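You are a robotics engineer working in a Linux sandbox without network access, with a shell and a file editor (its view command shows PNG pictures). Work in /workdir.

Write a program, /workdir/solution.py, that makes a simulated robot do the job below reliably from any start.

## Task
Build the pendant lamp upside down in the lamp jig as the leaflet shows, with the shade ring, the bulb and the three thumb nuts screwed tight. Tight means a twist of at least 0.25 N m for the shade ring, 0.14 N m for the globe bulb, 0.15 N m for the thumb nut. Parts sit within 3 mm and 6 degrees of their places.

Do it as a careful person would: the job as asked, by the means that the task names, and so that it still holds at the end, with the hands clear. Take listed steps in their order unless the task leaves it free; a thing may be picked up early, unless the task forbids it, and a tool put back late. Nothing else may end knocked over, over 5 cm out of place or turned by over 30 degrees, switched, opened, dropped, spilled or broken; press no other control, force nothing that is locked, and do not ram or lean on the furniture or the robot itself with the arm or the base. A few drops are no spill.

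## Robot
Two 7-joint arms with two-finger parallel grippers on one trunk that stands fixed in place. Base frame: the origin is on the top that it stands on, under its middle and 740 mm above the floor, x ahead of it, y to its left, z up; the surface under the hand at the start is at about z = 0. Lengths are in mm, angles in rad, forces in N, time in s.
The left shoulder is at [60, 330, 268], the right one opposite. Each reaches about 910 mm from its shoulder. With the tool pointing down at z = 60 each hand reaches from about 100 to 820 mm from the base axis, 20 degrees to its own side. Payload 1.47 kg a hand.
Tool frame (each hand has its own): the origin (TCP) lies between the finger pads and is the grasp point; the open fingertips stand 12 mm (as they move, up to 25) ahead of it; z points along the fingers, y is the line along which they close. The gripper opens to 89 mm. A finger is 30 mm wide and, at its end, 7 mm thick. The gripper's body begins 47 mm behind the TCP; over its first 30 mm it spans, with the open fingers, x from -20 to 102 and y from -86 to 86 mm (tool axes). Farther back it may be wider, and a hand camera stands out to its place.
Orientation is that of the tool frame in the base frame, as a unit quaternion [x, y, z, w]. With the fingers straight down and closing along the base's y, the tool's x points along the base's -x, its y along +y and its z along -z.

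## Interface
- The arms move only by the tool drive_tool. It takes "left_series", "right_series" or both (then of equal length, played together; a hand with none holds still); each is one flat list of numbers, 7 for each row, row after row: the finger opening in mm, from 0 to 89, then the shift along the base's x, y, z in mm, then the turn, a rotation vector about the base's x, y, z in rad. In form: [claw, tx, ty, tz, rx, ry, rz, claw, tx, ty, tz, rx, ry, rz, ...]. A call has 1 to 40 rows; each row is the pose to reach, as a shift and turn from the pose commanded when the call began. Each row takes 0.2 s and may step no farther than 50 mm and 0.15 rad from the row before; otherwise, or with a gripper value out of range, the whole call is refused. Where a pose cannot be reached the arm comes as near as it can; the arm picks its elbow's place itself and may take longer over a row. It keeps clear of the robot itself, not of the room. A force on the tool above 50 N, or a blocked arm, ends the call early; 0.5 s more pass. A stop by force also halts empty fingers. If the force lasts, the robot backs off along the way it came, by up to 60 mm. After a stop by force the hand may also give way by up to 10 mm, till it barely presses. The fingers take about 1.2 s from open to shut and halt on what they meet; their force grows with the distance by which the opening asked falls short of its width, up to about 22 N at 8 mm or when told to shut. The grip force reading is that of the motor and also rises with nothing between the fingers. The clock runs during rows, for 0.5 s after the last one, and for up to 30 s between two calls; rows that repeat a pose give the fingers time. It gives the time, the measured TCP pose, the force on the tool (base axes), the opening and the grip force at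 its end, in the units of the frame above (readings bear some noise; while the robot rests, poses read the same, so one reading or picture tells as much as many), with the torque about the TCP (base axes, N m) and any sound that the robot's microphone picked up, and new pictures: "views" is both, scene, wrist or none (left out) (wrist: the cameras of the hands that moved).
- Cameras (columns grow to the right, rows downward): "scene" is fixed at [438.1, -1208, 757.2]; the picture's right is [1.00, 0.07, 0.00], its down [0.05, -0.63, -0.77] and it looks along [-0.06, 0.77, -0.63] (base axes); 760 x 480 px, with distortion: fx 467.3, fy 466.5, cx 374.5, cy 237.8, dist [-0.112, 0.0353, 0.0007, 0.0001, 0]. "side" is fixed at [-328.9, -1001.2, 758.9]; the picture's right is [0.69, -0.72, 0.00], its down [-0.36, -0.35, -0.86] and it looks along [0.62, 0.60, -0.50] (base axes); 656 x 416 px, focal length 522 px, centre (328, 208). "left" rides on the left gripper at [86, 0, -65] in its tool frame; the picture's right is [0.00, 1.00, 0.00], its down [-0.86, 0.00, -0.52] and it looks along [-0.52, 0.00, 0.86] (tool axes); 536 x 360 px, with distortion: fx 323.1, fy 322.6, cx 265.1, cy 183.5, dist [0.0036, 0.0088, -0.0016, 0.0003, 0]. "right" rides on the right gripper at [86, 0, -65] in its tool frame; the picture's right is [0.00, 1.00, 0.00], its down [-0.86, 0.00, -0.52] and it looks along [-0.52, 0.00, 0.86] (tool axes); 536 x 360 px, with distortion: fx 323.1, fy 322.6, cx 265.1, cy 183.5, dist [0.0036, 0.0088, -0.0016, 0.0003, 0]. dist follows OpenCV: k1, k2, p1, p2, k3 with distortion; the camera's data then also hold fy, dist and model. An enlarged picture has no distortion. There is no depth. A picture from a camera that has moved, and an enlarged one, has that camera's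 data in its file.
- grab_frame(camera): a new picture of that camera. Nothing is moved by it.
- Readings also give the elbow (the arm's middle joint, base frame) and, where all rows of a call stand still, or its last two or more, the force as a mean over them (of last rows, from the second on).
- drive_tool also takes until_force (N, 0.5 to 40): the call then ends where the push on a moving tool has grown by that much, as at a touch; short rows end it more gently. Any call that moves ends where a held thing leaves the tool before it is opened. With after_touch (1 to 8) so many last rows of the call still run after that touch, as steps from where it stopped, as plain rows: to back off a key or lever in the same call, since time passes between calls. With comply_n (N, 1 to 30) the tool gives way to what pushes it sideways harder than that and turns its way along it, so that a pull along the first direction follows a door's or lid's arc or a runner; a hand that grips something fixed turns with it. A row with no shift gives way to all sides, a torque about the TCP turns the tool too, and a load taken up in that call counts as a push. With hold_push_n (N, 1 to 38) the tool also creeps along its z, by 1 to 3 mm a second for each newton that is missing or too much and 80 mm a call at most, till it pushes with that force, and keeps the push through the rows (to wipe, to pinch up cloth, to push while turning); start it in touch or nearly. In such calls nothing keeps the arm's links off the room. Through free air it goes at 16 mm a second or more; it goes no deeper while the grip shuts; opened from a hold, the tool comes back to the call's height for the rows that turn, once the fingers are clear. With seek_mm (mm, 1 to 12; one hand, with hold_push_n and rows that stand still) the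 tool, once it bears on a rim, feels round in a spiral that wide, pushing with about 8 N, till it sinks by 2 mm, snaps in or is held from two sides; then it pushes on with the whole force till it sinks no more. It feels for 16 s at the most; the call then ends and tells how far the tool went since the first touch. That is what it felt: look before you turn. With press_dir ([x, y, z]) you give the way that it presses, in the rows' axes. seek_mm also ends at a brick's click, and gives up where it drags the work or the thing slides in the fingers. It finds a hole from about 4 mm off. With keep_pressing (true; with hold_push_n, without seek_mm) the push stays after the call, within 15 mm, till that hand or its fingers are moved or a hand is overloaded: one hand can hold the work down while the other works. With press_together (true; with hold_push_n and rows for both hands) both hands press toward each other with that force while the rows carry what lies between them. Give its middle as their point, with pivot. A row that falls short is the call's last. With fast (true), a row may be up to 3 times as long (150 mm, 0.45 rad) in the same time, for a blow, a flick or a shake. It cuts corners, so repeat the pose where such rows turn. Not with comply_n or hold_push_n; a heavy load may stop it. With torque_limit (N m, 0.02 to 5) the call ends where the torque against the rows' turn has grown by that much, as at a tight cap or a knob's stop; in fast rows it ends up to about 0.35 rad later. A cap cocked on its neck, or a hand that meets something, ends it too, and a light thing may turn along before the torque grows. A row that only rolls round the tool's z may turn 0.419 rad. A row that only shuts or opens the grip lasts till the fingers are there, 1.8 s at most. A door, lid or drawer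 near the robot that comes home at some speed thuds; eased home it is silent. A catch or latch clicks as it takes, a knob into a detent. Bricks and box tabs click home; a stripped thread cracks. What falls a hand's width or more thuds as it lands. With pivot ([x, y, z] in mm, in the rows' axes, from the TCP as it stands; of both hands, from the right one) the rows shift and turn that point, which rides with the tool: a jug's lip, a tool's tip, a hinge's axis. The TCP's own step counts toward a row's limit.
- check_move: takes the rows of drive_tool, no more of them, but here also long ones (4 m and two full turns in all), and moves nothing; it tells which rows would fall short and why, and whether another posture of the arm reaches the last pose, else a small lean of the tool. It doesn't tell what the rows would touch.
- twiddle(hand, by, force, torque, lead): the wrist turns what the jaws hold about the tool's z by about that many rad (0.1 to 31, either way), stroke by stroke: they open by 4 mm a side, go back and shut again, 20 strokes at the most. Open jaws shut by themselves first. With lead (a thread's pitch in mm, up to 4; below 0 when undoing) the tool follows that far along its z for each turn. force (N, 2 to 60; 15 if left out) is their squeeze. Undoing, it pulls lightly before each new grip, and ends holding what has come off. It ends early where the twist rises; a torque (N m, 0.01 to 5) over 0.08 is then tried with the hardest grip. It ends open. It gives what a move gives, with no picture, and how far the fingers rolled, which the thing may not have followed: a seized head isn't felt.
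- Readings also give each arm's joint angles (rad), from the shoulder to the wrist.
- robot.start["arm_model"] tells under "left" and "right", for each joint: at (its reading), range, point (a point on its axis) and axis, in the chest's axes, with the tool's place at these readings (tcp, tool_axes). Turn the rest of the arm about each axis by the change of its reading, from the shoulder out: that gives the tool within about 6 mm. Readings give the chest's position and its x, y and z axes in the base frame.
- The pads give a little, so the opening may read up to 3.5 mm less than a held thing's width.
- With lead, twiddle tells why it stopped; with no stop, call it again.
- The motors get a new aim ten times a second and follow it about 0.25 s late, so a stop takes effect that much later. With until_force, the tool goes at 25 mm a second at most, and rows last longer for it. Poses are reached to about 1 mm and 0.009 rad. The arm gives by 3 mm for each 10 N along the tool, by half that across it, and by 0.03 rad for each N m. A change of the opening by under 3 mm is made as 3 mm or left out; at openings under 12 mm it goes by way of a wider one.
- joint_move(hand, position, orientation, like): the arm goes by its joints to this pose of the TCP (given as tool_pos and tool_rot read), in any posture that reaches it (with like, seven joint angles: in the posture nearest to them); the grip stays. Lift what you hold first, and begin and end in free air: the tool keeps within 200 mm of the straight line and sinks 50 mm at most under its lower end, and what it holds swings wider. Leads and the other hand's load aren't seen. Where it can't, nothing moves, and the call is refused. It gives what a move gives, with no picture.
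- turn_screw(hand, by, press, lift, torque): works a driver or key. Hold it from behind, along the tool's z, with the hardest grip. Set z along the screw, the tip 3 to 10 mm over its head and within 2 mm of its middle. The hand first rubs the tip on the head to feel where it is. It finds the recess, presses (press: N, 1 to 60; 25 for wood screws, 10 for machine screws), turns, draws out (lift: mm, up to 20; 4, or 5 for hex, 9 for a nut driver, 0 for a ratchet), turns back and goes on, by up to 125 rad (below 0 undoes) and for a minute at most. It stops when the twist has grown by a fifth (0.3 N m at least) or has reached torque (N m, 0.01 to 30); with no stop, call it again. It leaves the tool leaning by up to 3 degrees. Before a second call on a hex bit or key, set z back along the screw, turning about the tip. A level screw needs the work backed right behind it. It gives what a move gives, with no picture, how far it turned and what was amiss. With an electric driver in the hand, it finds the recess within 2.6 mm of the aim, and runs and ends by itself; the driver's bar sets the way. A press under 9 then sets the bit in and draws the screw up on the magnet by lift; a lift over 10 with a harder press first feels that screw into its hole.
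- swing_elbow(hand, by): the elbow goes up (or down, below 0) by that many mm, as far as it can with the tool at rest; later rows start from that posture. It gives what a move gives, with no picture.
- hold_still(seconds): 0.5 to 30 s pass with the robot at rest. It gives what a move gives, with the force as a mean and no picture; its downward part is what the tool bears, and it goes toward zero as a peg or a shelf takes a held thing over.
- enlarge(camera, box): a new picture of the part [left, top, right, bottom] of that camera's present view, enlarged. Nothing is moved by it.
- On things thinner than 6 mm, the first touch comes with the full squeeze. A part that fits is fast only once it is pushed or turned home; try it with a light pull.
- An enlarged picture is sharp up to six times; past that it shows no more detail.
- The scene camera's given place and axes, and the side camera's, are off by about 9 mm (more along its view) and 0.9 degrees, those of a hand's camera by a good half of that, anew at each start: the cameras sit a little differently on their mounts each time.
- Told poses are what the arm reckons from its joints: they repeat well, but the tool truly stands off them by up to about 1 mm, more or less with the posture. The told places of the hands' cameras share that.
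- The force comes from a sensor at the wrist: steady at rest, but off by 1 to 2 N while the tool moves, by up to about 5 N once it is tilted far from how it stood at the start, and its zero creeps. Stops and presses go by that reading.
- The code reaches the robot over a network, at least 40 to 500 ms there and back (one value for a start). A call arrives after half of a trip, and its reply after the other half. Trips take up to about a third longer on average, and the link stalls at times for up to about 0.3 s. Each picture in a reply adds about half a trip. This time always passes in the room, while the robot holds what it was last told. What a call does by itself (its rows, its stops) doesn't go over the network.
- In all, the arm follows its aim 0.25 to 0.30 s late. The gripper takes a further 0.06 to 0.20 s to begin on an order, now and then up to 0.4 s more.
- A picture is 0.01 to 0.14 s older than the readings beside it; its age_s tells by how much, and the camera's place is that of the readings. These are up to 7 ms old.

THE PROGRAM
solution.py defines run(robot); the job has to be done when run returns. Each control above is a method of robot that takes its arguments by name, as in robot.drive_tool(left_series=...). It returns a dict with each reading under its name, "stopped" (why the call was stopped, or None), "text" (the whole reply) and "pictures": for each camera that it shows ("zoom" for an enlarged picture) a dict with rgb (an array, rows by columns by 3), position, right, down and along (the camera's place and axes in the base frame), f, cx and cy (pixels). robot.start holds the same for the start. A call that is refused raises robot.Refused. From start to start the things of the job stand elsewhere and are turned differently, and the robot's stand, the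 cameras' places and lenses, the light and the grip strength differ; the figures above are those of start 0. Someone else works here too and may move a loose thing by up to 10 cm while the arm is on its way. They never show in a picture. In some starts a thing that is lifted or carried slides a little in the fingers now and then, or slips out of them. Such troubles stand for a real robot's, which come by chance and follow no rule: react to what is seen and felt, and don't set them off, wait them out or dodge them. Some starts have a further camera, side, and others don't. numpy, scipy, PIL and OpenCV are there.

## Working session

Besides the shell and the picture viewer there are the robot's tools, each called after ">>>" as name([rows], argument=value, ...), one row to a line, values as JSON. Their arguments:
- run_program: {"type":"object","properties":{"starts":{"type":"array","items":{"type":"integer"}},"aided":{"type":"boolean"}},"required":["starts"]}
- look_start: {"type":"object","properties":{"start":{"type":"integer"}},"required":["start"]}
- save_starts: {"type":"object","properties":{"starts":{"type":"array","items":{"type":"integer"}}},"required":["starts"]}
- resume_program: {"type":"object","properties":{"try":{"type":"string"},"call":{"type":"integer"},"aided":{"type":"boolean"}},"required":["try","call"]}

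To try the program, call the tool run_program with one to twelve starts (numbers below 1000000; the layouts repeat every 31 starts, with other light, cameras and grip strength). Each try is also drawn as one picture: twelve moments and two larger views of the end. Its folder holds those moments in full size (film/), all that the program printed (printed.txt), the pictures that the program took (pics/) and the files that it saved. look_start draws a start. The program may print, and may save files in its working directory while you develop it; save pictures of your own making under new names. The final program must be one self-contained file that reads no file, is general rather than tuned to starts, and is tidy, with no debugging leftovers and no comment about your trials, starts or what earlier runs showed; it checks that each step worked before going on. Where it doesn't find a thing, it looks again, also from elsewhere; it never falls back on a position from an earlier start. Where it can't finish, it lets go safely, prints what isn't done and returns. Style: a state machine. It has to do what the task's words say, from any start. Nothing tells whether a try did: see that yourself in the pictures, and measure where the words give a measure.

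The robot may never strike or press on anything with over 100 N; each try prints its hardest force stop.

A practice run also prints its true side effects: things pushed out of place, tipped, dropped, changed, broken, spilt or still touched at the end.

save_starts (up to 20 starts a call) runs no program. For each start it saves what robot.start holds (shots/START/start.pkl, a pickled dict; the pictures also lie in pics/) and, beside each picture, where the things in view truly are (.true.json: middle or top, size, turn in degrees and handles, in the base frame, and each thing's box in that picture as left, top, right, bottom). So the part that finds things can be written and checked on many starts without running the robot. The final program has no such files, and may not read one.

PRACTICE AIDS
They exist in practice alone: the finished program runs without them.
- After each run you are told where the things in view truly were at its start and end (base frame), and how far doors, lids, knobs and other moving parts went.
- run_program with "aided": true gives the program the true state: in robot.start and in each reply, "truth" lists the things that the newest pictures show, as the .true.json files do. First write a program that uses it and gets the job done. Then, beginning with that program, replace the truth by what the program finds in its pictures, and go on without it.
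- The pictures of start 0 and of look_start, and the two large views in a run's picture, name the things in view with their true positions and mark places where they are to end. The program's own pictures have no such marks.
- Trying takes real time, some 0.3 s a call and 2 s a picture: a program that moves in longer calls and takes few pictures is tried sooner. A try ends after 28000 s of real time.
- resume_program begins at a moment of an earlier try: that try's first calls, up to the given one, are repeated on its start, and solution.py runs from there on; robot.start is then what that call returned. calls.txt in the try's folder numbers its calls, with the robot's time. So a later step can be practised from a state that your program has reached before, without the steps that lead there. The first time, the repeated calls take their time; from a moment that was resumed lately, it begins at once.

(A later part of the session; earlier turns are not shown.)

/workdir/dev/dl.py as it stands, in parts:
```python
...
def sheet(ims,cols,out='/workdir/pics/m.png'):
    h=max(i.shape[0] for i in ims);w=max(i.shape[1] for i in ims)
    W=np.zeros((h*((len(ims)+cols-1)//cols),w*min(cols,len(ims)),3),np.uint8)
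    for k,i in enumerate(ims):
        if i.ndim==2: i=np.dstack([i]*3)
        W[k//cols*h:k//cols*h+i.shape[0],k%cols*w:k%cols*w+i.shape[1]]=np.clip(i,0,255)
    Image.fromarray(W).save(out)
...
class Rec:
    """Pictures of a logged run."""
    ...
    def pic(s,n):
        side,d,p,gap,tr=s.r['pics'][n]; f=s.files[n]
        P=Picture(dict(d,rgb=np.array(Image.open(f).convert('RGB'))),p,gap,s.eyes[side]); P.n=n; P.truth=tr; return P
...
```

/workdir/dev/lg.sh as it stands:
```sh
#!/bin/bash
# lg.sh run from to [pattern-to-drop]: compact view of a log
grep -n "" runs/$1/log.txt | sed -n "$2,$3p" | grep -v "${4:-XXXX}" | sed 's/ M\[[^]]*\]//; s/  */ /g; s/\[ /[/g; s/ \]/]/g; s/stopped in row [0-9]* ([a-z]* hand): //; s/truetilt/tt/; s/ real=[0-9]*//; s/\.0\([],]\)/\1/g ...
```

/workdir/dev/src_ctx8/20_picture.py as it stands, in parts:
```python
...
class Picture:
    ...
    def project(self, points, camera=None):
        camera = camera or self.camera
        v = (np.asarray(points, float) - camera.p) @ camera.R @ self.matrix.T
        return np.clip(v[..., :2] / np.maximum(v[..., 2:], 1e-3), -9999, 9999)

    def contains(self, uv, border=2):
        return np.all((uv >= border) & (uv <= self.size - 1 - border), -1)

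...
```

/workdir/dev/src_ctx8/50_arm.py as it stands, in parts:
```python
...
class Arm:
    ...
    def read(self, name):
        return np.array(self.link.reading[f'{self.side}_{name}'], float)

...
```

```bash
cd /workdir && for s in 28 40 41 44 57; do echo "== $s"; grep -n "sight@.* nut \|^>>\|APPROACH.*nut" runs/036_start$s/log.txt | awk '/FORCED/{f=1} f' | sed 's/  */ /g; s/real=[0-9]* //; s/\[\((.*)\)\] moved \[[^]]*\]//' | grep -v "FORCED\|left the grip\|Looking\| 40  nut.*tilt 0.0" | grep -B1 "tilt [1-9]\|>>" | grep -v "^--" | cut -c1-125; done; W=150 dev/lg.sh 036_start22 255 272
```

```text
== 28
220:APPROACH t=322.3 right nut spot=[ 360. -357.3 0. ]
225: sight@179 150  nut [ 318.3 -179.7 16. ] tilt 180.0 ERR [0.3 0.3 0. ] truetilt 180 
227:APPROACH t=337.8 right nut spot=[368. 102.7 18.9]
229: sight@181 150  nut [ 318.3 -180. 16.2] tilt 180.0 ERR [0.3 0. 0.2] truetilt 180 
248: sight@198 100  nut [369.2 104.8 10.3] tilt 90.0 ERR [1.2 0.1 0.3] truetilt 90 
509: sight@374 150  nut [ 147.4 -189.9 0.1] tilt 0.0 ERR [0.4 0.1 0.1] truetilt 0 
518:>> SET_ASIDE: stopped (right hand): the held thing left the tool; the commanded pose is now the measured one
531: sight@392 40  nut [368.3 102.5 10.7] tilt 90.0 ERR [ 0.4 -0.9 0.7] truetilt 90 
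628:APPROACH t=1126.9 right nut spot=[420. 110.2 3. ]
634: sight@460 150  nut [369.3 105.2 9.9] tilt 90.0 ERR [ 1.3 -0. -0.1] truetilt 90 
747:APPROACH t=1421.0 left nut spot=[179.8 -57.8 11.1]
752: sight@544 150  nut [186.1 -60.6 10.2] tilt 90.0 ERR [-0.1 0.3 0.2] truetilt 90 
771: sight@561 100  nut [180.5 -57.3 11.1] tilt 90.0 ERR [0.5 0.7 1.1] truetilt 90 
773:APPROACH t=1463.3 right nut spot=[220. -9.8 2.4]
781: sight@569 150  nut [179.2 -58.4 10. ] tilt 90.0 ERR [-0.2 -0.5 0. ] truetilt 90 
805: sight@589 150  nut [220.9 -9.3 0.5] tilt 0.0 ERR [-0.1 -0.3 0.5] truetilt 0 
892:>> The lamp is built.
== 40
237:APPROACH t=353.8 right nut spot=[ 359.8 -340.9 11.1]
240: sight@192 150  nut [ 287.6 -264.6 10. ] tilt 90.0 ERR [-0.3 0.1 0. ] truetilt 90 
258: sight@208 100  nut [ 357.2 -340.7 10. ] tilt 90.0 ERR [-0.3 0.3 0. ] truetilt 90 
762:APPROACH t=1519.1 right nut spot=[ 360. -408.9 2.6]
767: sight@560 150  nut [ 357.5 -340.8 10.5] tilt 90.0 ERR [-0.1 0.2 0.5] truetilt 90 
789: sight@578 150  nut [ 360.5 -409.1 0.1] tilt 0.0 ERR [ 0.5 -0.1 0.1] truetilt 0 
874:>> The lamp is built.
== 41
228: sight@182 150  nut [ 528.5 -135.9 0.2] tilt 0.0 ERR [-0.5 0.1 0.2] truetilt 0 
238:>> SET_ASIDE: stopped (left hand): the held thing left the tool; the commanded pose is now the measured one
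331:>> No way is known to bring the washer to the jig.
453:>> INSERT: the ring does not go on
903: sight@664 150  nut [420.8 91.3 0.2] tilt 0.0 ERR [0.8 0.3 0.2] truetilt 0 
989:>> The lamp is built.
== 44
612: sight@447 150  nut [151.8 -78.1 -0.2] tilt 0.0 ERR [-0.2 -0.1 -0.2] truetilt 0 
622:>> ALIGN: stopped (right hand): the held thing left the tool; the commanded pose is now the measured one
634: sight@466 40  nut [279.9 -83.8 9.8] tilt 90.0 ERR [ -4.3 -21. 1.8] truetilt 180 FAILED
637:APPROACH t=1214.2 right nut spot=[225.6 55.4 11.1]
641: sight@470 150  nut [199.6 14.5 10.1] tilt 90.0 ERR [-0.4 1.2 0.1] truetilt 90 
645:>> GRIP: the fingers do not get to the nut
655: sight@483 40  nut [199.3 12.4 10.1] tilt 90.0 ERR [-0.7 -0.6 0.1] truetilt 90 
658:APPROACH t=1253.6 right nut spot=[205.6 15.4 11.1]
661: sight@486 150  nut [200.4 12.4 10.8] tilt 90.0 ERR [0.4 0.1 0.8] truetilt 90 
676: sight@499 100  nut [201.6 17.7 10. ] tilt 90.0 ERR [-0.6 -0.4 0. ] truetilt 90 
678:APPROACH t=1290.0 right nut spot=[199.8 -58.3 11.1]
681: sight@502 150  nut [285.4 -53. -1.5] tilt 0.0 ERR [-0.6 2. -1.5] truetilt 180 
683:APPROACH t=1295.4 right nut spot=[200. -50.3 0. ]
685: sight@504 150  nut [282.5 -53.5 -0.8] tilt 0.0 ERR [-3.5 1.5 -0.8] truetilt 180 
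701: sight@518 100  nut [202.5 -54.3 16. ] tilt 180.0 ERR [-0.5 -0.3 -0. ] truetilt 180 
703:APPROACH t=1332.5 right nut spot=[288. 89.7 19. ]
706: sight@521 150  nut [203. -54.6 15.9] tilt 180.0 ERR [ 0. -0.6 -0.1] truetilt 180 
722: sight@535 100  nut [257.7 92.7 16.1] tilt 180.0 ERR [-0.3 -1.3 0.1] truetilt 180 
724:APPROACH t=1370.2 left nut spot=[305.6 155.4 15.7]
730: sight@541 150  nut [257. 93.9 16. ] tilt 180.0 ERR [-1. -0.1 -0. ] truetilt 180 
747: sight@556 100  nut [290.8 137.9 10. ] tilt 90.0 ERR [-4.3 -4.8 -0. ] truetilt 90 
749:APPROACH t=1416.4 left nut spot=[340. 189.7 3.9]
752: sight@559 150  nut [305. 153.5 9.9] tilt 90.0 ERR [-1. -0.8 -0.1] truetilt 90 
754:APPROACH t=1423.0 left nut spot=[340. 189.7 4. ]
756: sight@561 150  nut [303.8 154.8 10.1] tilt 90.0 ERR [-1.2 -0.4 0.1] truetilt 90 
766:>> SET_ASIDE: stopped (left hand): the held thing left the tool; the commanded pose is now the measured one
780:>> No way is known to bring the nut to the jig.
789: sight@591 40  nut [ 591.8 -310.4 10.2] tilt 90.0 ERR [ 305.7 -185.4 -175.8] truetilt 0 
792:>> No way is known to bring the nut to the jig.
801:>> No way is known to bring the nut to the jig.
804:>> Not done: nut, nut.
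== 57
217:APPROACH t=318.0 left nut spot=[380. 83.6 0. ]
220: sight@174 150  nut [488.6 288.9 16.1] tilt 180.0 
222:APPROACH t=330.9 left nut spot=[348. -16.4 18.8]
224: sight@176 150  nut [488.4 288.5 16.1] tilt 180.0 
243: sight@193 100  nut [348.2 -17.7 10. ] tilt 90.0 ERR [ 0.2 0.7 -0. ] truetilt 90 
726:APPROACH t=1379.7 left nut spot=[340. 39.9 3.9]
730: sight@528 150  nut [349.4 -19.5 10.2] tilt 90.0 ERR [ 1.4 -1.2 0.2] truetilt 90 
752: sight@546 150  nut [338.4 38.8 0.2] tilt 0.0 ERR [ 0.4 -0.2 0.2] truetilt 0 
838:>> The lamp is built.
255: #205 379.8 joint l p[500.4,68.7,330.4] F[-0.2,-0.3,0] g88.8 
256: #207 382.7 joint l p[500.6,68.9,330.3] F[-0.5,-0.2,0.1] g88.8 
257: sight@208 40 [(0.55, 835)] moved [-0.3 -0.8 -0.7] shade [385.1 287.3 -1.5] tilt 0.0 ERR [0.1 -0.7 -1.5] yawerr -0 tt 0 
258: sight@208 40 [(0.56, 971)] moved [-0.8 1.3 -3.] washer [259.7 88.9 -3.7] tilt 0.0 ERR [-0.3 -0.1 -3.9] tt 0 
259: sight@208 40 [(0.55, 439), (0.55, 439), (0.55, 440)] moved [-1.1 0.4 1.4] nut [458.4 -14.5 -1.1] tilt 0.0 ERR [0.4 -0.5 -1.1] tt 0 
260: have [('leaflet', 722, -187), ('shade', 385, 288), ('guard', 314, -593), ('block', 487, -310), ('jig', 403, -131), ('bulb', 396, -306), ('sleeve'
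261:PLAN t=382.7 
262:APPROACH t=382.7 left nut spot=[500. 67.3 0.]
263: #209 391.8 drive l p[500.5,68.8,330.3] F[-0.5,-0.1,0] g39.6 
264: #210 393.4 joint l p[458.3,-14.8,107] F[-0.2,-0.3,0.1] g39.6 
265: sight@211 150 [(0.53, 142), (0.53, 142), (0.53, 142)] moved [-0.3 0.3 1.5] nut [458.1 -14.2 0.4] tilt 0.0 ERR [0.1 -0.2 0.4] tt 0 
266:GRIP t=393.4 
267: #212 395.5 drive l p[458.5,-14.2,97.8] F[-0.2,-0.3,-0.3] g39.6 
268: #213 398.8 driveF l p[458.3,-13.4,49.6] F[0.1,-0.5,0.4] g39.6 
269: #214 400.7 driveF l p[458.4,-14,28.9] F[0,0,0.4] g39.6 
270: #215 402.4 drive l p[458.2,-14.2,28.8] F[-0.1,0,0.1] g12.4 
271:>> GRIP: the fingers have missed the nut
272:RECOVER t=402.4 
```

```bash
cd /workdir && W=170 dev/lg.sh 036_start44 754 804 "joint\|RECOVER" | sed 's/have.*(.rest[^)]*)/have .../' ; grep "have" runs/036_start44/log.txt | tail -4 | grep -o "('nut[^)]*)\|missing.*" | tr '\n' ' '
```

```text
754:APPROACH t=1423.0 left nut spot=[340. 189.7 4.]
756: sight@561 150 [(0.54, 141), (0.54, 141), (0.29, 159)] moved [-0.3 0.4 0.3] nut [303.8 154.8 10.1] tilt 90.0 ERR [-1.2 -0.4 0.1] tt 90 
757:GRIP t=1429.5 
758: #562 1432.3 drive l p[262.6,104.1,84.4] F[0.5,1.1,-0.9] g39.9 
759: #563 1435.8 driveF l p[281.7,127.3,46.5] F[0.8,1.1,-0.8] g39.9 
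760: #564 1437.9 driveF l p[289.4,137.1,29.2] F[0.7,1.1,-0.8] g39.9 
761: #565 1440.3 drive l p[289.4,136.9,29.3] F[0.6,1.1,-0.6] g20.4 
762: #566 1442.3 drive l p[289.6,137.4,69.4] F[0.7,1.1,-1.2] g20.4 
763:SET_ASIDE t=1442.3 
764: #567 1443.8 drive l p[289.7,137.3,84.9] F[0.8,1.1,-1.1] g20.4 
766:>> SET_ASIDE: stopped (left hand): the held thing left the tool; the commanded pose is now the measured one
768: #569 1447.4 drive l p[295.4,185.6,72.1] F[0.7,1.4,0] g39.9 
769: #570 1449.3 drive l p[292.6,147.1,142.4] F[0.3,1.5,0.1] g39.9 
770:>> Looking for the nut.
771:SEARCH t=1449.3 
772: #571 1451.4 drive l p[292.5,146.9,142.4] F[0.7,1.6,-0.1] g88.8 
778: have [('leaflet', 723, -153), ('shade', 405, -131), ('guard', 393, -130), ('block', 484, -310), ('jig', 404, -130), ('bulb', 404, -130), ('sleeve', 405, -131), ('col
779:PLAN t=1465.4 
780:>> No way is known to bring the nut to the jig.
781:SEARCH t=1465.4 
783: #582 1473.9 drive r p[275.6,-667,369.9] F[0,0,-0.6] g88.8 
789: sight@591 40 [(0.41, 269), (0.4, 283), (0.69, 58)] moved [26.1 -1.7 0.5] nut [591.8 -310.4 10.2] tilt 90.0 ERR [305.7 -185.4 -175.8] tt 0 
790: have [('leaflet', 723, -153), ('shade', 405, -131), ('guard', 393, -130), ('block', 484, -310), ('jig', 404, -130), ('bulb', 404, -130), ('sleeve', 405, -131), ('col
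791:PLAN t=1488.9 
792:>> No way is known to bring the nut to the jig.
793:SEARCH t=1488.9 
799: have [('leaflet', 723, -153), ('shade', 405, -131), ('guard', 393, -130), ('block', 484, -310), ('jig', 404, -130), ('bulb', 404, -130), ('sleeve', 405, -131), ('col
800:PLAN t=1503.7 
801:>> No way is known to bring the nut to the jig.
802:FINISH t=1503.7 
804:>> Not done: nut, nut.
('nut', 294, -124) ('nut', 191, 12) ('nut', 574, -308) missing [] ('nut', 294, -124) ('nut', 574, -308) ('nut', 201, 215) missing [] ('nut', 294, -124) ('nut', 600, -309) ('nut', 201, 215) missing [] ('nut', 294, -124) ('nut', 600, -309) ('nut', 201, 215) missing [] 
```

```bash
cd /workdir && for f in runs/03[046]_*/log.txt; do awk -v f=$(echo $f | cut -d/ -f2) '/^APPROACH/{k=$5} /^ *#/{last=$0} /FORCED/{forced=1} /^>>.*(left the tool|left the grip|slid in)/{ if(forced){forced=0}else{ gsub(/ +/," ",last); split(last,a," "); print f,k,$2,substr($0,index($0,$3),30),a[2],a[3],a[5]} }' $f; done | cut -c1-140; cat > /tmp/q4.py <<'EOF'
exec(open('/workdir/dev/dl.py').read())
R=Rec('036_start44'); ims=[]
ns=[n for n in R.r['pics'] if 583<n<=591]
for n in ns:
    p=R.pic(n); c=np.array([590,-310,10.])
    uv=p.project(c)
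    if p.contains(uv,5):
        u,v=uv.astype(int); im=p.rgb[max(0,v-40):v+40,max(0,u-50):u+50]; ims.append(cv2.resize(im,None,fx=4,fy=4,interpolation=cv2.INTER_CUBIC))
sheet(ims,3)
EOF
python3 /tmp/q4.py
```

```text
030_start0 bulb ALIGN: stopped in row 5 (left hand):  1121.7 drive p[179.9,-133.6,233.9]
030_start15 washer INSERT: the washer has slid in the gri 514.5 driveF p[404.5,-131.1,122.0]
030_start15 ring INSERT: the ring has slid in the grip 610.5 driveF p[404.1,-129.5,137.0]
030_start15 ring ALIGN: the ring has slid in the grip 614.7 joint p[401.7,-128.6,195.8]
030_start17 ring INSERT: the ring has slid in the grip 518.0 driveF p[404.7,-130.0,136.2]
030_start17 ring ALIGN: the ring has slid in the grip 522.1 joint p[404.7,-130.4,192.8]
030_start17 guard GRIP: stopped in row 5 (right hand): 1239.2 drive p[406.5,-130.7,297.6]
030_start19 collar INSERT: the collar has slid in the gri 425.9 driveF p[405.5,-126.7,135.5]
030_start19 collar ALIGN: the collar has slid in the gri 430.1 joint p[403.5,-129.8,192.2]
030_start2 shade ALIGN: the shade has slid in the grip 312.9 drive p[477.9,-60.9,242.1]
030_start4 collar INSERT: the collar has slid in the gri 316.9 driveF p[401.6,266.4,144.1]
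030_start4 collar ALIGN: the collar has slid in the gri 322.3 joint p[402.0,263.4,202.0]
030_start5 washer INSERT: the washer has slid in the gri 475.9 driveF p[406.4,-131.7,130.3]
030_start5 washer ALIGN: the washer has slid in the gri 483.1 joint p[400.0,-127.7,194.3]
030_start8 sleeve GRIP: stopped in row 6 (left hand):  153.4 drive p[248.6,-326.0,72.0]
034_start1 shade ALIGN: stopped in row 4 (left hand):  455.4 drive p[448.3,213.0,233.7]
036_start28 nut SET_ASIDE: stopped (right hand): the held 857.0 joint p[182.3,-45.3,87.9]
036_start41 nut SET_ASIDE: stopped (left hand): the held  348.3 joint p[382.0,56.1,93.5]
036_start44 nut ALIGN: stopped (right hand): the held 1194.7 joint p[377.3,-153.3,284.6]
036_start44 nut SET_ASIDE: stopped (left hand): the held  1445.5 joint p[295.3,186.3,70.7]
```

View /workdir/pics/m.png

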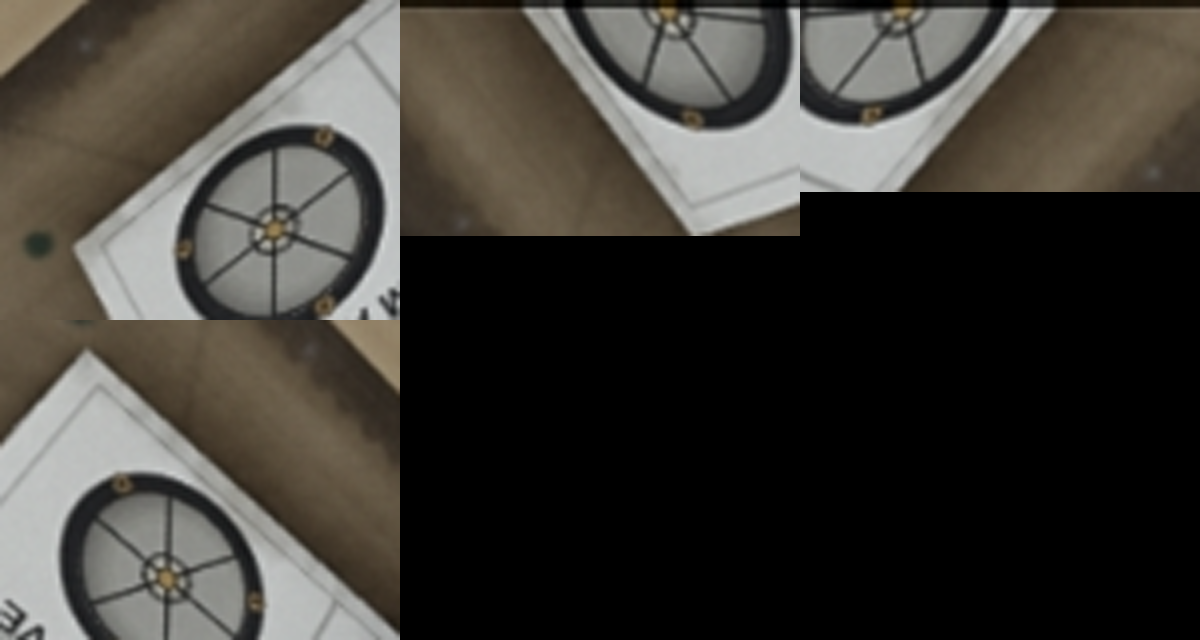

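```bash
cd /workdir
n=$(grep -n "ring does not go on" runs/036_start41/log.txt | head -1 | cut -d: -f1); m=$(grep -n "^INSERT" runs/036_start41/log.txt | awk -F: -v n=$n '$1<n{k=$1} END{print k}'); W=175 dev/lg.sh 036_start41 $((m-9)) $((m+26)); echo ...; grep -n "" runs/036_start41/log.txt | sed -n "$((m+26)),$((n+30))p" | grep "lower\|^[0-9]*:[A-Z>]\|seat" | sed 's/  */ /g' | cut -c1-150
```

```text
395:ALIGN t=531.6 
396: #305 533.4 drive r p[300.7,119.4,228.7] F[-0.8,-0.1,0] g55.3 
397: #306 535.7 joint r p[405.5,-127.6,239.9] F[-0.1,0.4,0.1] g55.3 
398: #307 537.5 drive r p[405.3,-131,196.4] F[-0.4,0.2,0.2] g55.3 
399: fit28@308 (0.41, 323) 0.41 moved [-0.5 -0. 0.] ring [405. -131. 172.8] tilt 0.3 ERR [0. 0. -0.2] tt 0 
400: seat13@308 [(0.65, 150)] moved [0.5 0.3 1.2] socket [406. -129. 15.9] tilt 0.0 ERR [1. 0. 0.9] yawerr -1 tt 0 yaw -91.2
401: #309 538.9 drive r p[406.5,-129.1,163.2] F[-0.2,0.4,0.1] g55.3 
402: fit29@310 (0.41, 323) 0.41 moved [0.2 -0. 0.3] ring [406.5 -129.1 139.9] tilt 0.6 ERR [0.4 -0.1 0.9] tt 0 
403: seat14@310 [(0.46, 149)] moved [3. 1. -0.1] socket [408.6 -128.3 14.5] tilt 0.0 ERR [3.6 0.7 -0.5] yawerr -1 tt 0 yaw -91.2
404:INSERT t=538.9 
405: #311 540.1 drive r p[409.4,-128.4,143] F[-0.3,0.4,-0.1] g55.3 
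406: #312 542.6 driveF r p[409.1,-128.4,140.4] F[-0.2,0.2,0.7] g55.3 TOUCH
407: #313 544.1 driveF r p[409.1,-128.3,140.4] F[-0.1,0.3,0.8] g55.3 TOUCH
408: fit30@314 (0.56, 323) 0.56 moved [0.2 0. 0.1] ring [408.9 -128.2 117.2] tilt 0.3 ERR [1. 0.8 0.2] tt 1 
409: lower 98.0 [0. 0. 0.] 0 height 102.7 SHORT
410: #315 545.2 drive r p[409.2,-128.6,143.5] F[0,0.2,-0.1] g55.3 
411: #316 546.1 drive r p[409.7,-127.6,144.4] F[-0.2,0.2,0.1] g55.3 
412: #317 548.6 driveF r p[409.4,-128.1,140.3] F[0,0.1,0.7] g55.3 TOUCH
413: #318 550.1 driveF r p[409.5,-128,140.3] F[0,0.1,0.7] g55.3 TOUCH
414: fit31@319 (0.56, 324) 0.56 moved [-0.1 0. -0.1] ring [409.3 -128. 116.9] tilt 0.5 ERR [0.3 0. -0.1] tt 1 
415: lower 98.0 [1.2 0.3 0.] 0 height 102.5 SHORT
416: #320 551.3 drive r p[409.3,-128.1,144.4] F[-0.2,0.2,0.1] g55.3 
417: #321 552.1 drive r p[407.9,-128.6,144.6] F[-0.2,0.3,0] g55.3 
418: #322 554.2 driveF r p[408.1,-128.5,140.6] F[-0.4,0,0.7] g55.3 TOUCH
419: #323 555.8 driveF r p[408.1,-128.4,140.6] F[-0.3,0.2,0.7] g55.3 TOUCH
420: fit32@324 (0.56, 324) 0.56 moved [-0.3 0. -0.2] ring [407.7 -128.3 117.] tilt 0.6 ERR [0.7 -0.3 0.] tt 1 
421: lower 98.0 [-1.2 -0.3 0.] 0 height 102.6 SHORT
422: #325 557.0 drive r p[407.5,-128.7,143.6] F[0,0.4,0] g55.3 
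423: #326 557.8 drive r p[408.8,-126.8,143.9] F[-0.1,0.3,0] g55.3 
424: #327 560.4 driveF r p[409.3,-127.2,140.6] F[0.1,0.3,0.7] g55.3 TOUCH
425: #328 561.9 driveF r p[409.4,-127.2,140.6] F[0.1,0.3,0.8] g55.3 TOUCH
426: fit33@329 (0.55, 322) 0.55 moved [0.2 0. 0.2] ring [409.5 -127. 117.1] tilt 0.3 ERR [0.4 0. 0.1] tt 0 
427: lower 98.0 [0.3 1.2 0.] 0 height 102.7 SHORT
428: #330 563.2 drive r p[409.4,-127.3,143.7] F[0,0.2,0] g55.3 
429: #331 564.0 drive r p[408.6,-129,143.6] F[0,0.3,0] g55.3 
430: #332 566.2 driveF r p[408.7,-129.1,140.5] F[-0.3,0.1,0.8] g55.3 TOUCH
...
433: lower 98.0 [-0.3 -1.2 0. ] 0 height 102.4 SHORT
439: lower 98.0 [-0.3 -1.2 0. ] 0 height 100.9 SHORT
445: lower 98.0 [-0.8 0.9 0. ] 0 height 101.8 SHORT
451: lower 98.0 [ 0.8 -0.9 0. ] 0 height 102.7 SHORT
453:>> INSERT: the ring does not go on
454:RECOVER t=588.4 real=1923 
457:ALIGN t=590.2 real=1931 
460: seat15@354 [(0.62, 125)] moved [0.1 0.3 1. ] socket [ 405.6 -129. 15.7] tilt 0.0 ERR [0.6 0. 0.7] yawerr -1 truetilt 0 yaw -91.2
463: seat16@356 [(0.42, 156)] moved [3.3 1.2 0.7] socket [ 408.9 -128.1 15.4] tilt 0.0 ERR [3.9 0.9 0.4] yawerr -1 truetilt 0 yaw -91.2
464:INSERT t=593.0 real=1945 
469: lower 98.0 [0. 0. 0.] 0 height 101.8 SHORT
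475: lower 98.0 [2. 0.5 0. ] 0 height 101.9 SHORT
481: lower 98.0 [-2. -0.5 0. ] 0 height 98.7 ok
```

```bash
cd /workdir; wc -l dev/src/*; cat dev/mk.sh; ls runs | tail -30
```

```text
   267 dev/src/10_geometry.py
    61 dev/src/15_shapes.py
   153 dev/src/20_picture.py
    62 dev/src/25_mount.py
   175 dev/src/30_finding.py
   115 dev/src/40_chain.py
    72 dev/src/45_bench.py
   379 dev/src/50_arm.py
   290 dev/src/60_plans.py
   115 dev/src/70_scout.py
   379 dev/src/90_job.py
  2068 total
#!/bin/bash
# mk.sh [extra.py] : program + logging rig (+ extra) -> solution.py ; mk.sh final : program alone
cd /workdir/dev
if [ "$1" = final ]; then cat src/*.py > ../solution.py; else cat src/*.py rig.py $@ > ../solution.py; fi
python3 -m py_compile ../solution.py
034_start12
034_start14
034_start16
034_start23
034_start24
034_start25
034_start3
034_start30
034_start6
034_start7
035_start0
035_start1
035_start12
035_start2
035_start3
035_start5
035_start7
035_start8
036_start18
036_start20
036_start21
036_start22
036_start27
036_start28
036_start29
036_start35
036_start40
036_start41
036_start44
036_start57
```

```bash
cd /workdir; cat dev/src/30_finding.py
```

```text
# ---------------------------------------------------------------------------
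# Finding things: patches of colour in a plan view, then a fit of the edges
# ---------------------------------------------------------------------------

FAINT_FIT, GOOD_FIT, FAIR_FIT, SURE_FIT = 0.2, 0.3, 0.36, 0.5


def resting(kind, degrees=0, height=0):
    """The pose of a thing that rests on a level surface, leaning toward x by this much."""
    pose = Pose(R=turn(Y * np.radians(degrees)))
    hull = pose(SHAPES[kind].hull)
    return pose.shifted((height - hull[:, 2].min()) * Z - pose(SHAPES[kind].middle) * (degrees > 0) * (X + Y))


class Looks:
    """Patches are (colour, point on the thing, radius); rests are the poses in which the thing may be met."""

    def __init__(self, patches, rests, period=0.0, first_yaw=0.0):
        self.patches, self.rests, self.period, self.first_yaw = patches, rests, period, first_yaw


def tube_looks(kind, colour, *more_rests):
    height = SHAPES[kind].hull[:, 2].max()
    return Looks([(colour, (0, 0, height), 60)], [resting(kind), *more_rests])


LYING = {'socket': 95, 'bulb': 79}
NUT_RESTS = ((0, 1), (54, 10), (90, 10), (180, 1))      # degrees of lean, and how many headings to try
LOOKS = {
    'leaflet': Looks([('white', (0, y, 6), 60) for y in (-200, -70, 70, 200)], [Pose()], 1.2, -0.6),
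    'shade': Looks([('black', (0, 0, 79.5), 140)] + [('gold', stud + 88 * Z, 12) for stud in STUDS], [Pose()], 2 * np.pi / 3),
    'guard': Looks([('gold', (0, 0, KNOB_TOP), 25)] + [('gold', eye + 3 * Z, 25) for eye in STUDS], [Pose()], 2 * np.pi / 3),
    'block': Looks([('wood', (0, 0, 38), 100)], [Pose()], np.pi),
    'jig': Looks([('wood', (0, 0, JIG_TOP), 80)], [Pose()], np.pi),
    'bulb': Looks([('white', (0, 0, GLOBE), 32), ('white', (0, 0, 25), 22)], [resting('bulb', LYING['bulb'])]),
    'sleeve': tube_looks('sleeve', 'black'),
    'collar': tube_looks('collar', 'gold'),
    'ring': tube_looks('ring', 'white'),
    'socket': Looks([('white', (0, 0, 92), 27), ('white', (0, 0, 58), 27), ('black', (0, 0, 33), 32), ('black', (0, 0, 14), 22)],
                    [Pose(), *(resting('socket', degrees) for degrees in (LYING['socket'], 60, 47))]),
    'washer': tube_looks('washer', 'red', resting('washer', 0, REST_TOP)),
    'rest': Looks([('wood', (0, 0, 3), 70), ('wood', (0, 0, REST_TOP), 70)], [Pose()], np.pi),
    'nut': tube_looks('nut', 'gold'),
}


class PlanView:
    """Several pictures laid over each other on level planes."""
    CELL = 2.0

    def __init__(self, pictures, low, high):
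        self.pictures, self.low, self.layers = pictures, np.array([*low[:2], 0.0]), {}
        xs, ys = (np.arange(low[k], high[k], self.CELL) for k in (0, 1))
        self.points = np.stack(np.broadcast_arrays(xs[None], ys[:, None], 0.0), -1)
        self.weights = [(np.linalg.norm(self.points - p.camera.p, axis=-1) / 400).astype(np.float32) ** -4
                        * ((self.points - p.camera.p) @ p.camera.axis > 30) for p in pictures]

    def layer(self, colour, level):
        if (colour, level) not in self.layers:
            total, weight = 0, 0.002
            for picture, trust in zip(self.pictures, self.weights):
                plane = np.column_stack([X * self.CELL, Y * self.CELL, self.low + level * Z - picture.camera.p])
                both = np.dstack([picture.colours[colour] * picture.unhidden, picture.unhidden]).astype(np.float32)
                both = cv2.warpPerspective(both, picture.matrix @ picture.camera.R.T @ plane, trust.shape[::-1],
                                           flags=cv2.INTER_LINEAR | cv2.WARP_INVERSE_MAP)
                total, weight = total + both[..., 0] * trust, weight + both[..., 1] * trust
            self.layers[colour, level] = np.float32((total + 0.001 * (colour == 'wood')) / weight)
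        return self.layers[colour, level]

    def match(self, thing, patches):
        """For each place: by how much the colours inside the thing's outline exceed those just outside it."""
        reach = max(np.linalg.norm(thing.pose(point)[:2]) + radius for _, point, radius in patches)
        steps = np.arange(-int(reach / self.CELL), int(reach / self.CELL) + 1) * self.CELL
        grid, kernels = np.stack(np.broadcast_arrays(steps[None], steps[:, None], 0.0), -1), {}
        for colour, point, radius in patches:
            centre = thing.pose(point)
            near = np.linalg.norm(grid - centre * (X + Y), axis=-1) < radius
            distance = np.min([thing.distance(grid[near] + (centre[2] + up) * Z, True) for up in (-1, 8, 16, 22)], 0)
            inside, outside = (distance < 0.3) & (distance > -14), (distance > 2) & (distance < 9)
            kernel = kernels.setdefault((colour, round(centre[2])), np.zeros(near.shape, np.float32))
            kernel[near] += (inside / max(inside.sum(), 1) - outside / max(outside.sum(), 1)) / len(patches)
        return sum(cv2.filter2D(self.layer(*key), -1, kernel) for key, kernel in kernels.items())

    def candidates(self, kind, rest, allowed):
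        """(score, pose) of the best matches for the thing resting in this way."""
        looks = LOOKS[kind]
        period = 2 * np.pi if rest.tilt > 0.1 else looks.period
        reach = np.linalg.norm(rest(SHAPES[kind].hull)[:, :2], axis=1).max()
        yaws = looks.first_yaw + around(int(1 + period * reach / 8)) * period / (2 * np.pi)
        scores = np.array([self.match(Thing(kind, upright((0, 0, 0), yaw) * rest), looks.patches) for yaw in yaws])
        best = scores.max(0) * allowed
        peaks = np.argwhere((best == ndimage.maximum_filter(best, 9)) & (best > 0.12))
        found = [(best[i, j], upright(self.points[i, j], yaws[scores[:, i, j].argmax()]) * rest) for i, j in peaks]
        return sorted(found, key=lambda pair: -pair[0])


def resting_freedom(thing, shift=4.0):
    """How a thing on the table may stand otherwise than was thought."""
    if thing.pose.tilt < 0.3 or thing.kind == 'shade':
        return Freedom(thing.pose, (shift, shift, 0.5), (0, 0, 6 / thing.shape.extent * bool(LOOKS[thing.kind].period)))
    frame = upright(thing.middle, np.arctan2(thing.pose.axis[1], thing.pose.axis[0]))
    if thing.kind == 'nut':
        return Freedom(frame, (shift, shift, 0.3), (0, 0, 0.25))
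    return Freedom(frame, (shift, shift, 1.0), (0, 0.07 if thing.pose.tilt < 1.25 else 0.01, 0.1))


def best_views(thing, pictures, others, count=3):
    hull = thing.pose(thing.shape.hull[::max(1, len(thing.shape.hull) // 24)])
    hull[:, 2] = np.maximum(hull[:, 2], 2)
    worth = [p.sees(hull, others).mean() / np.linalg.norm(p.camera.p - thing.middle) for p in pictures]
    return [pictures[k] for k in np.argsort(worth)[::-1][:count] if worth[k] > 0]


def turn_tab(socket, pictures, others):
    """Turns the socket about its axis to where the edges of its tab show best."""
    body, tab = (Shape(solid) for solid in socket.shape.solids)
    others = [Thing('body', socket.pose, body), *others]
    tabs = [Thing('tab', socket.pose * upright((0, 0, 0), yaw), tab) for yaw in around(10) / 2]
    fits = [fit(tab, pictures, Freedom(tab.pose, (0.4, 0.4, 0.4), (0, 0, 0.14)), others) for tab in tabs]
    socket.pose = Pose(socket.pose.p, max(fits, key=lambda found: (found[1] - 0.2) * found[2])[0].R)


def turn_studs(shade, picture):
    """Turns the shade about its axis to where its studs cover the most gold, if any shows."""
    poses = [shade.pose * upright((0, 0, 0), yaw) for yaw in np.linspace(-np.pi / 3, np.pi / 3, 150, endpoint=False)]
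    uv = picture.project([pose(np.vstack([STUDS + z * Z for z in (84, 88, 92)])) for pose in poses])
    gold = ndimage.gaussian_filter1d((sample(picture.colours['gold'], uv) * picture.contains(uv)).sum(1), 1, mode='wrap')
    if gold.max() > 1.5:
        shade.pose = poses[gold.argmax()]


def fit_fallen(nut, pictures, others):
    """Tries every way in which a nut that has fallen may rest there; standing upright has the benefit of the doubt."""
    poses = [nut.pose] + [upright(nut.middle * (X + Y), yaw) * resting('nut', degrees, -np.sin(np.radians(degrees)))
                          for degrees, headings in NUT_RESTS for yaw in around(headings)]
    guesses = [Thing('nut', pose) for pose in poses]
    fits = [fit(guess, pictures, resting_freedom(guess, 3.0), others) for guess in guesses]
    fits = [(pose, quality - 0.07 * (pose.tilt > 0.3), count) for pose, quality, count in fits]
    return max(fits, key=lambda found: found[1] * min(1.0, found[2] / 100))


def fit_resting(thing, pictures, others, shift=4.0):
    """Fits a thing on the table to the pictures that show it best; gives how well its edges show there."""
    pictures = best_views(thing, pictures, others)
    if not pictures:
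        return 0.0
    thing.pose, quality, count = fit(thing, pictures, resting_freedom(thing, shift), others)
    if thing.kind == 'socket' and quality > GOOD_FIT - 0.03:
        turn_tab(thing, pictures, others)
        thing.pose, quality, count = fit(thing, pictures, resting_freedom(thing, 1.5), others)
    if thing.kind == 'nut' and FAINT_FIT < quality < SURE_FIT + 0.08:
        thing.pose, quality, count = fit_fallen(thing, pictures, others)
    return quality * min(1.0, count / 100)


def find(kind, view, allowed, others):
    """The thing of this kind that shows best in the view, apart from the others, and how well it does."""
    rivals = [other for other in others if {kind, other.kind} != {'washer', 'rest'}]

    def apart(thing):
        core = np.array([thing.middle, thing.middle * (X + Y) + 2 * Z])
        return all(other.distance(core).min() > 7 for other in rivals)

    best, best_worth = (None, 0.0), 0.6
    for rest in LOOKS[kind].rests:
        matches = ((score, Thing(kind, pose)) for score, pose in view.candidates(kind, rest, allowed))
        for score, thing in islice((match for match in matches if apart(match[1])), 8):
            if score + 0.6 < best_worth:
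                break
            quality = fit_resting(thing, view.pictures, others)
            if quality > GOOD_FIT and score + quality > best_worth:
                best, best_worth = (thing, quality), score + quality
    return best
```

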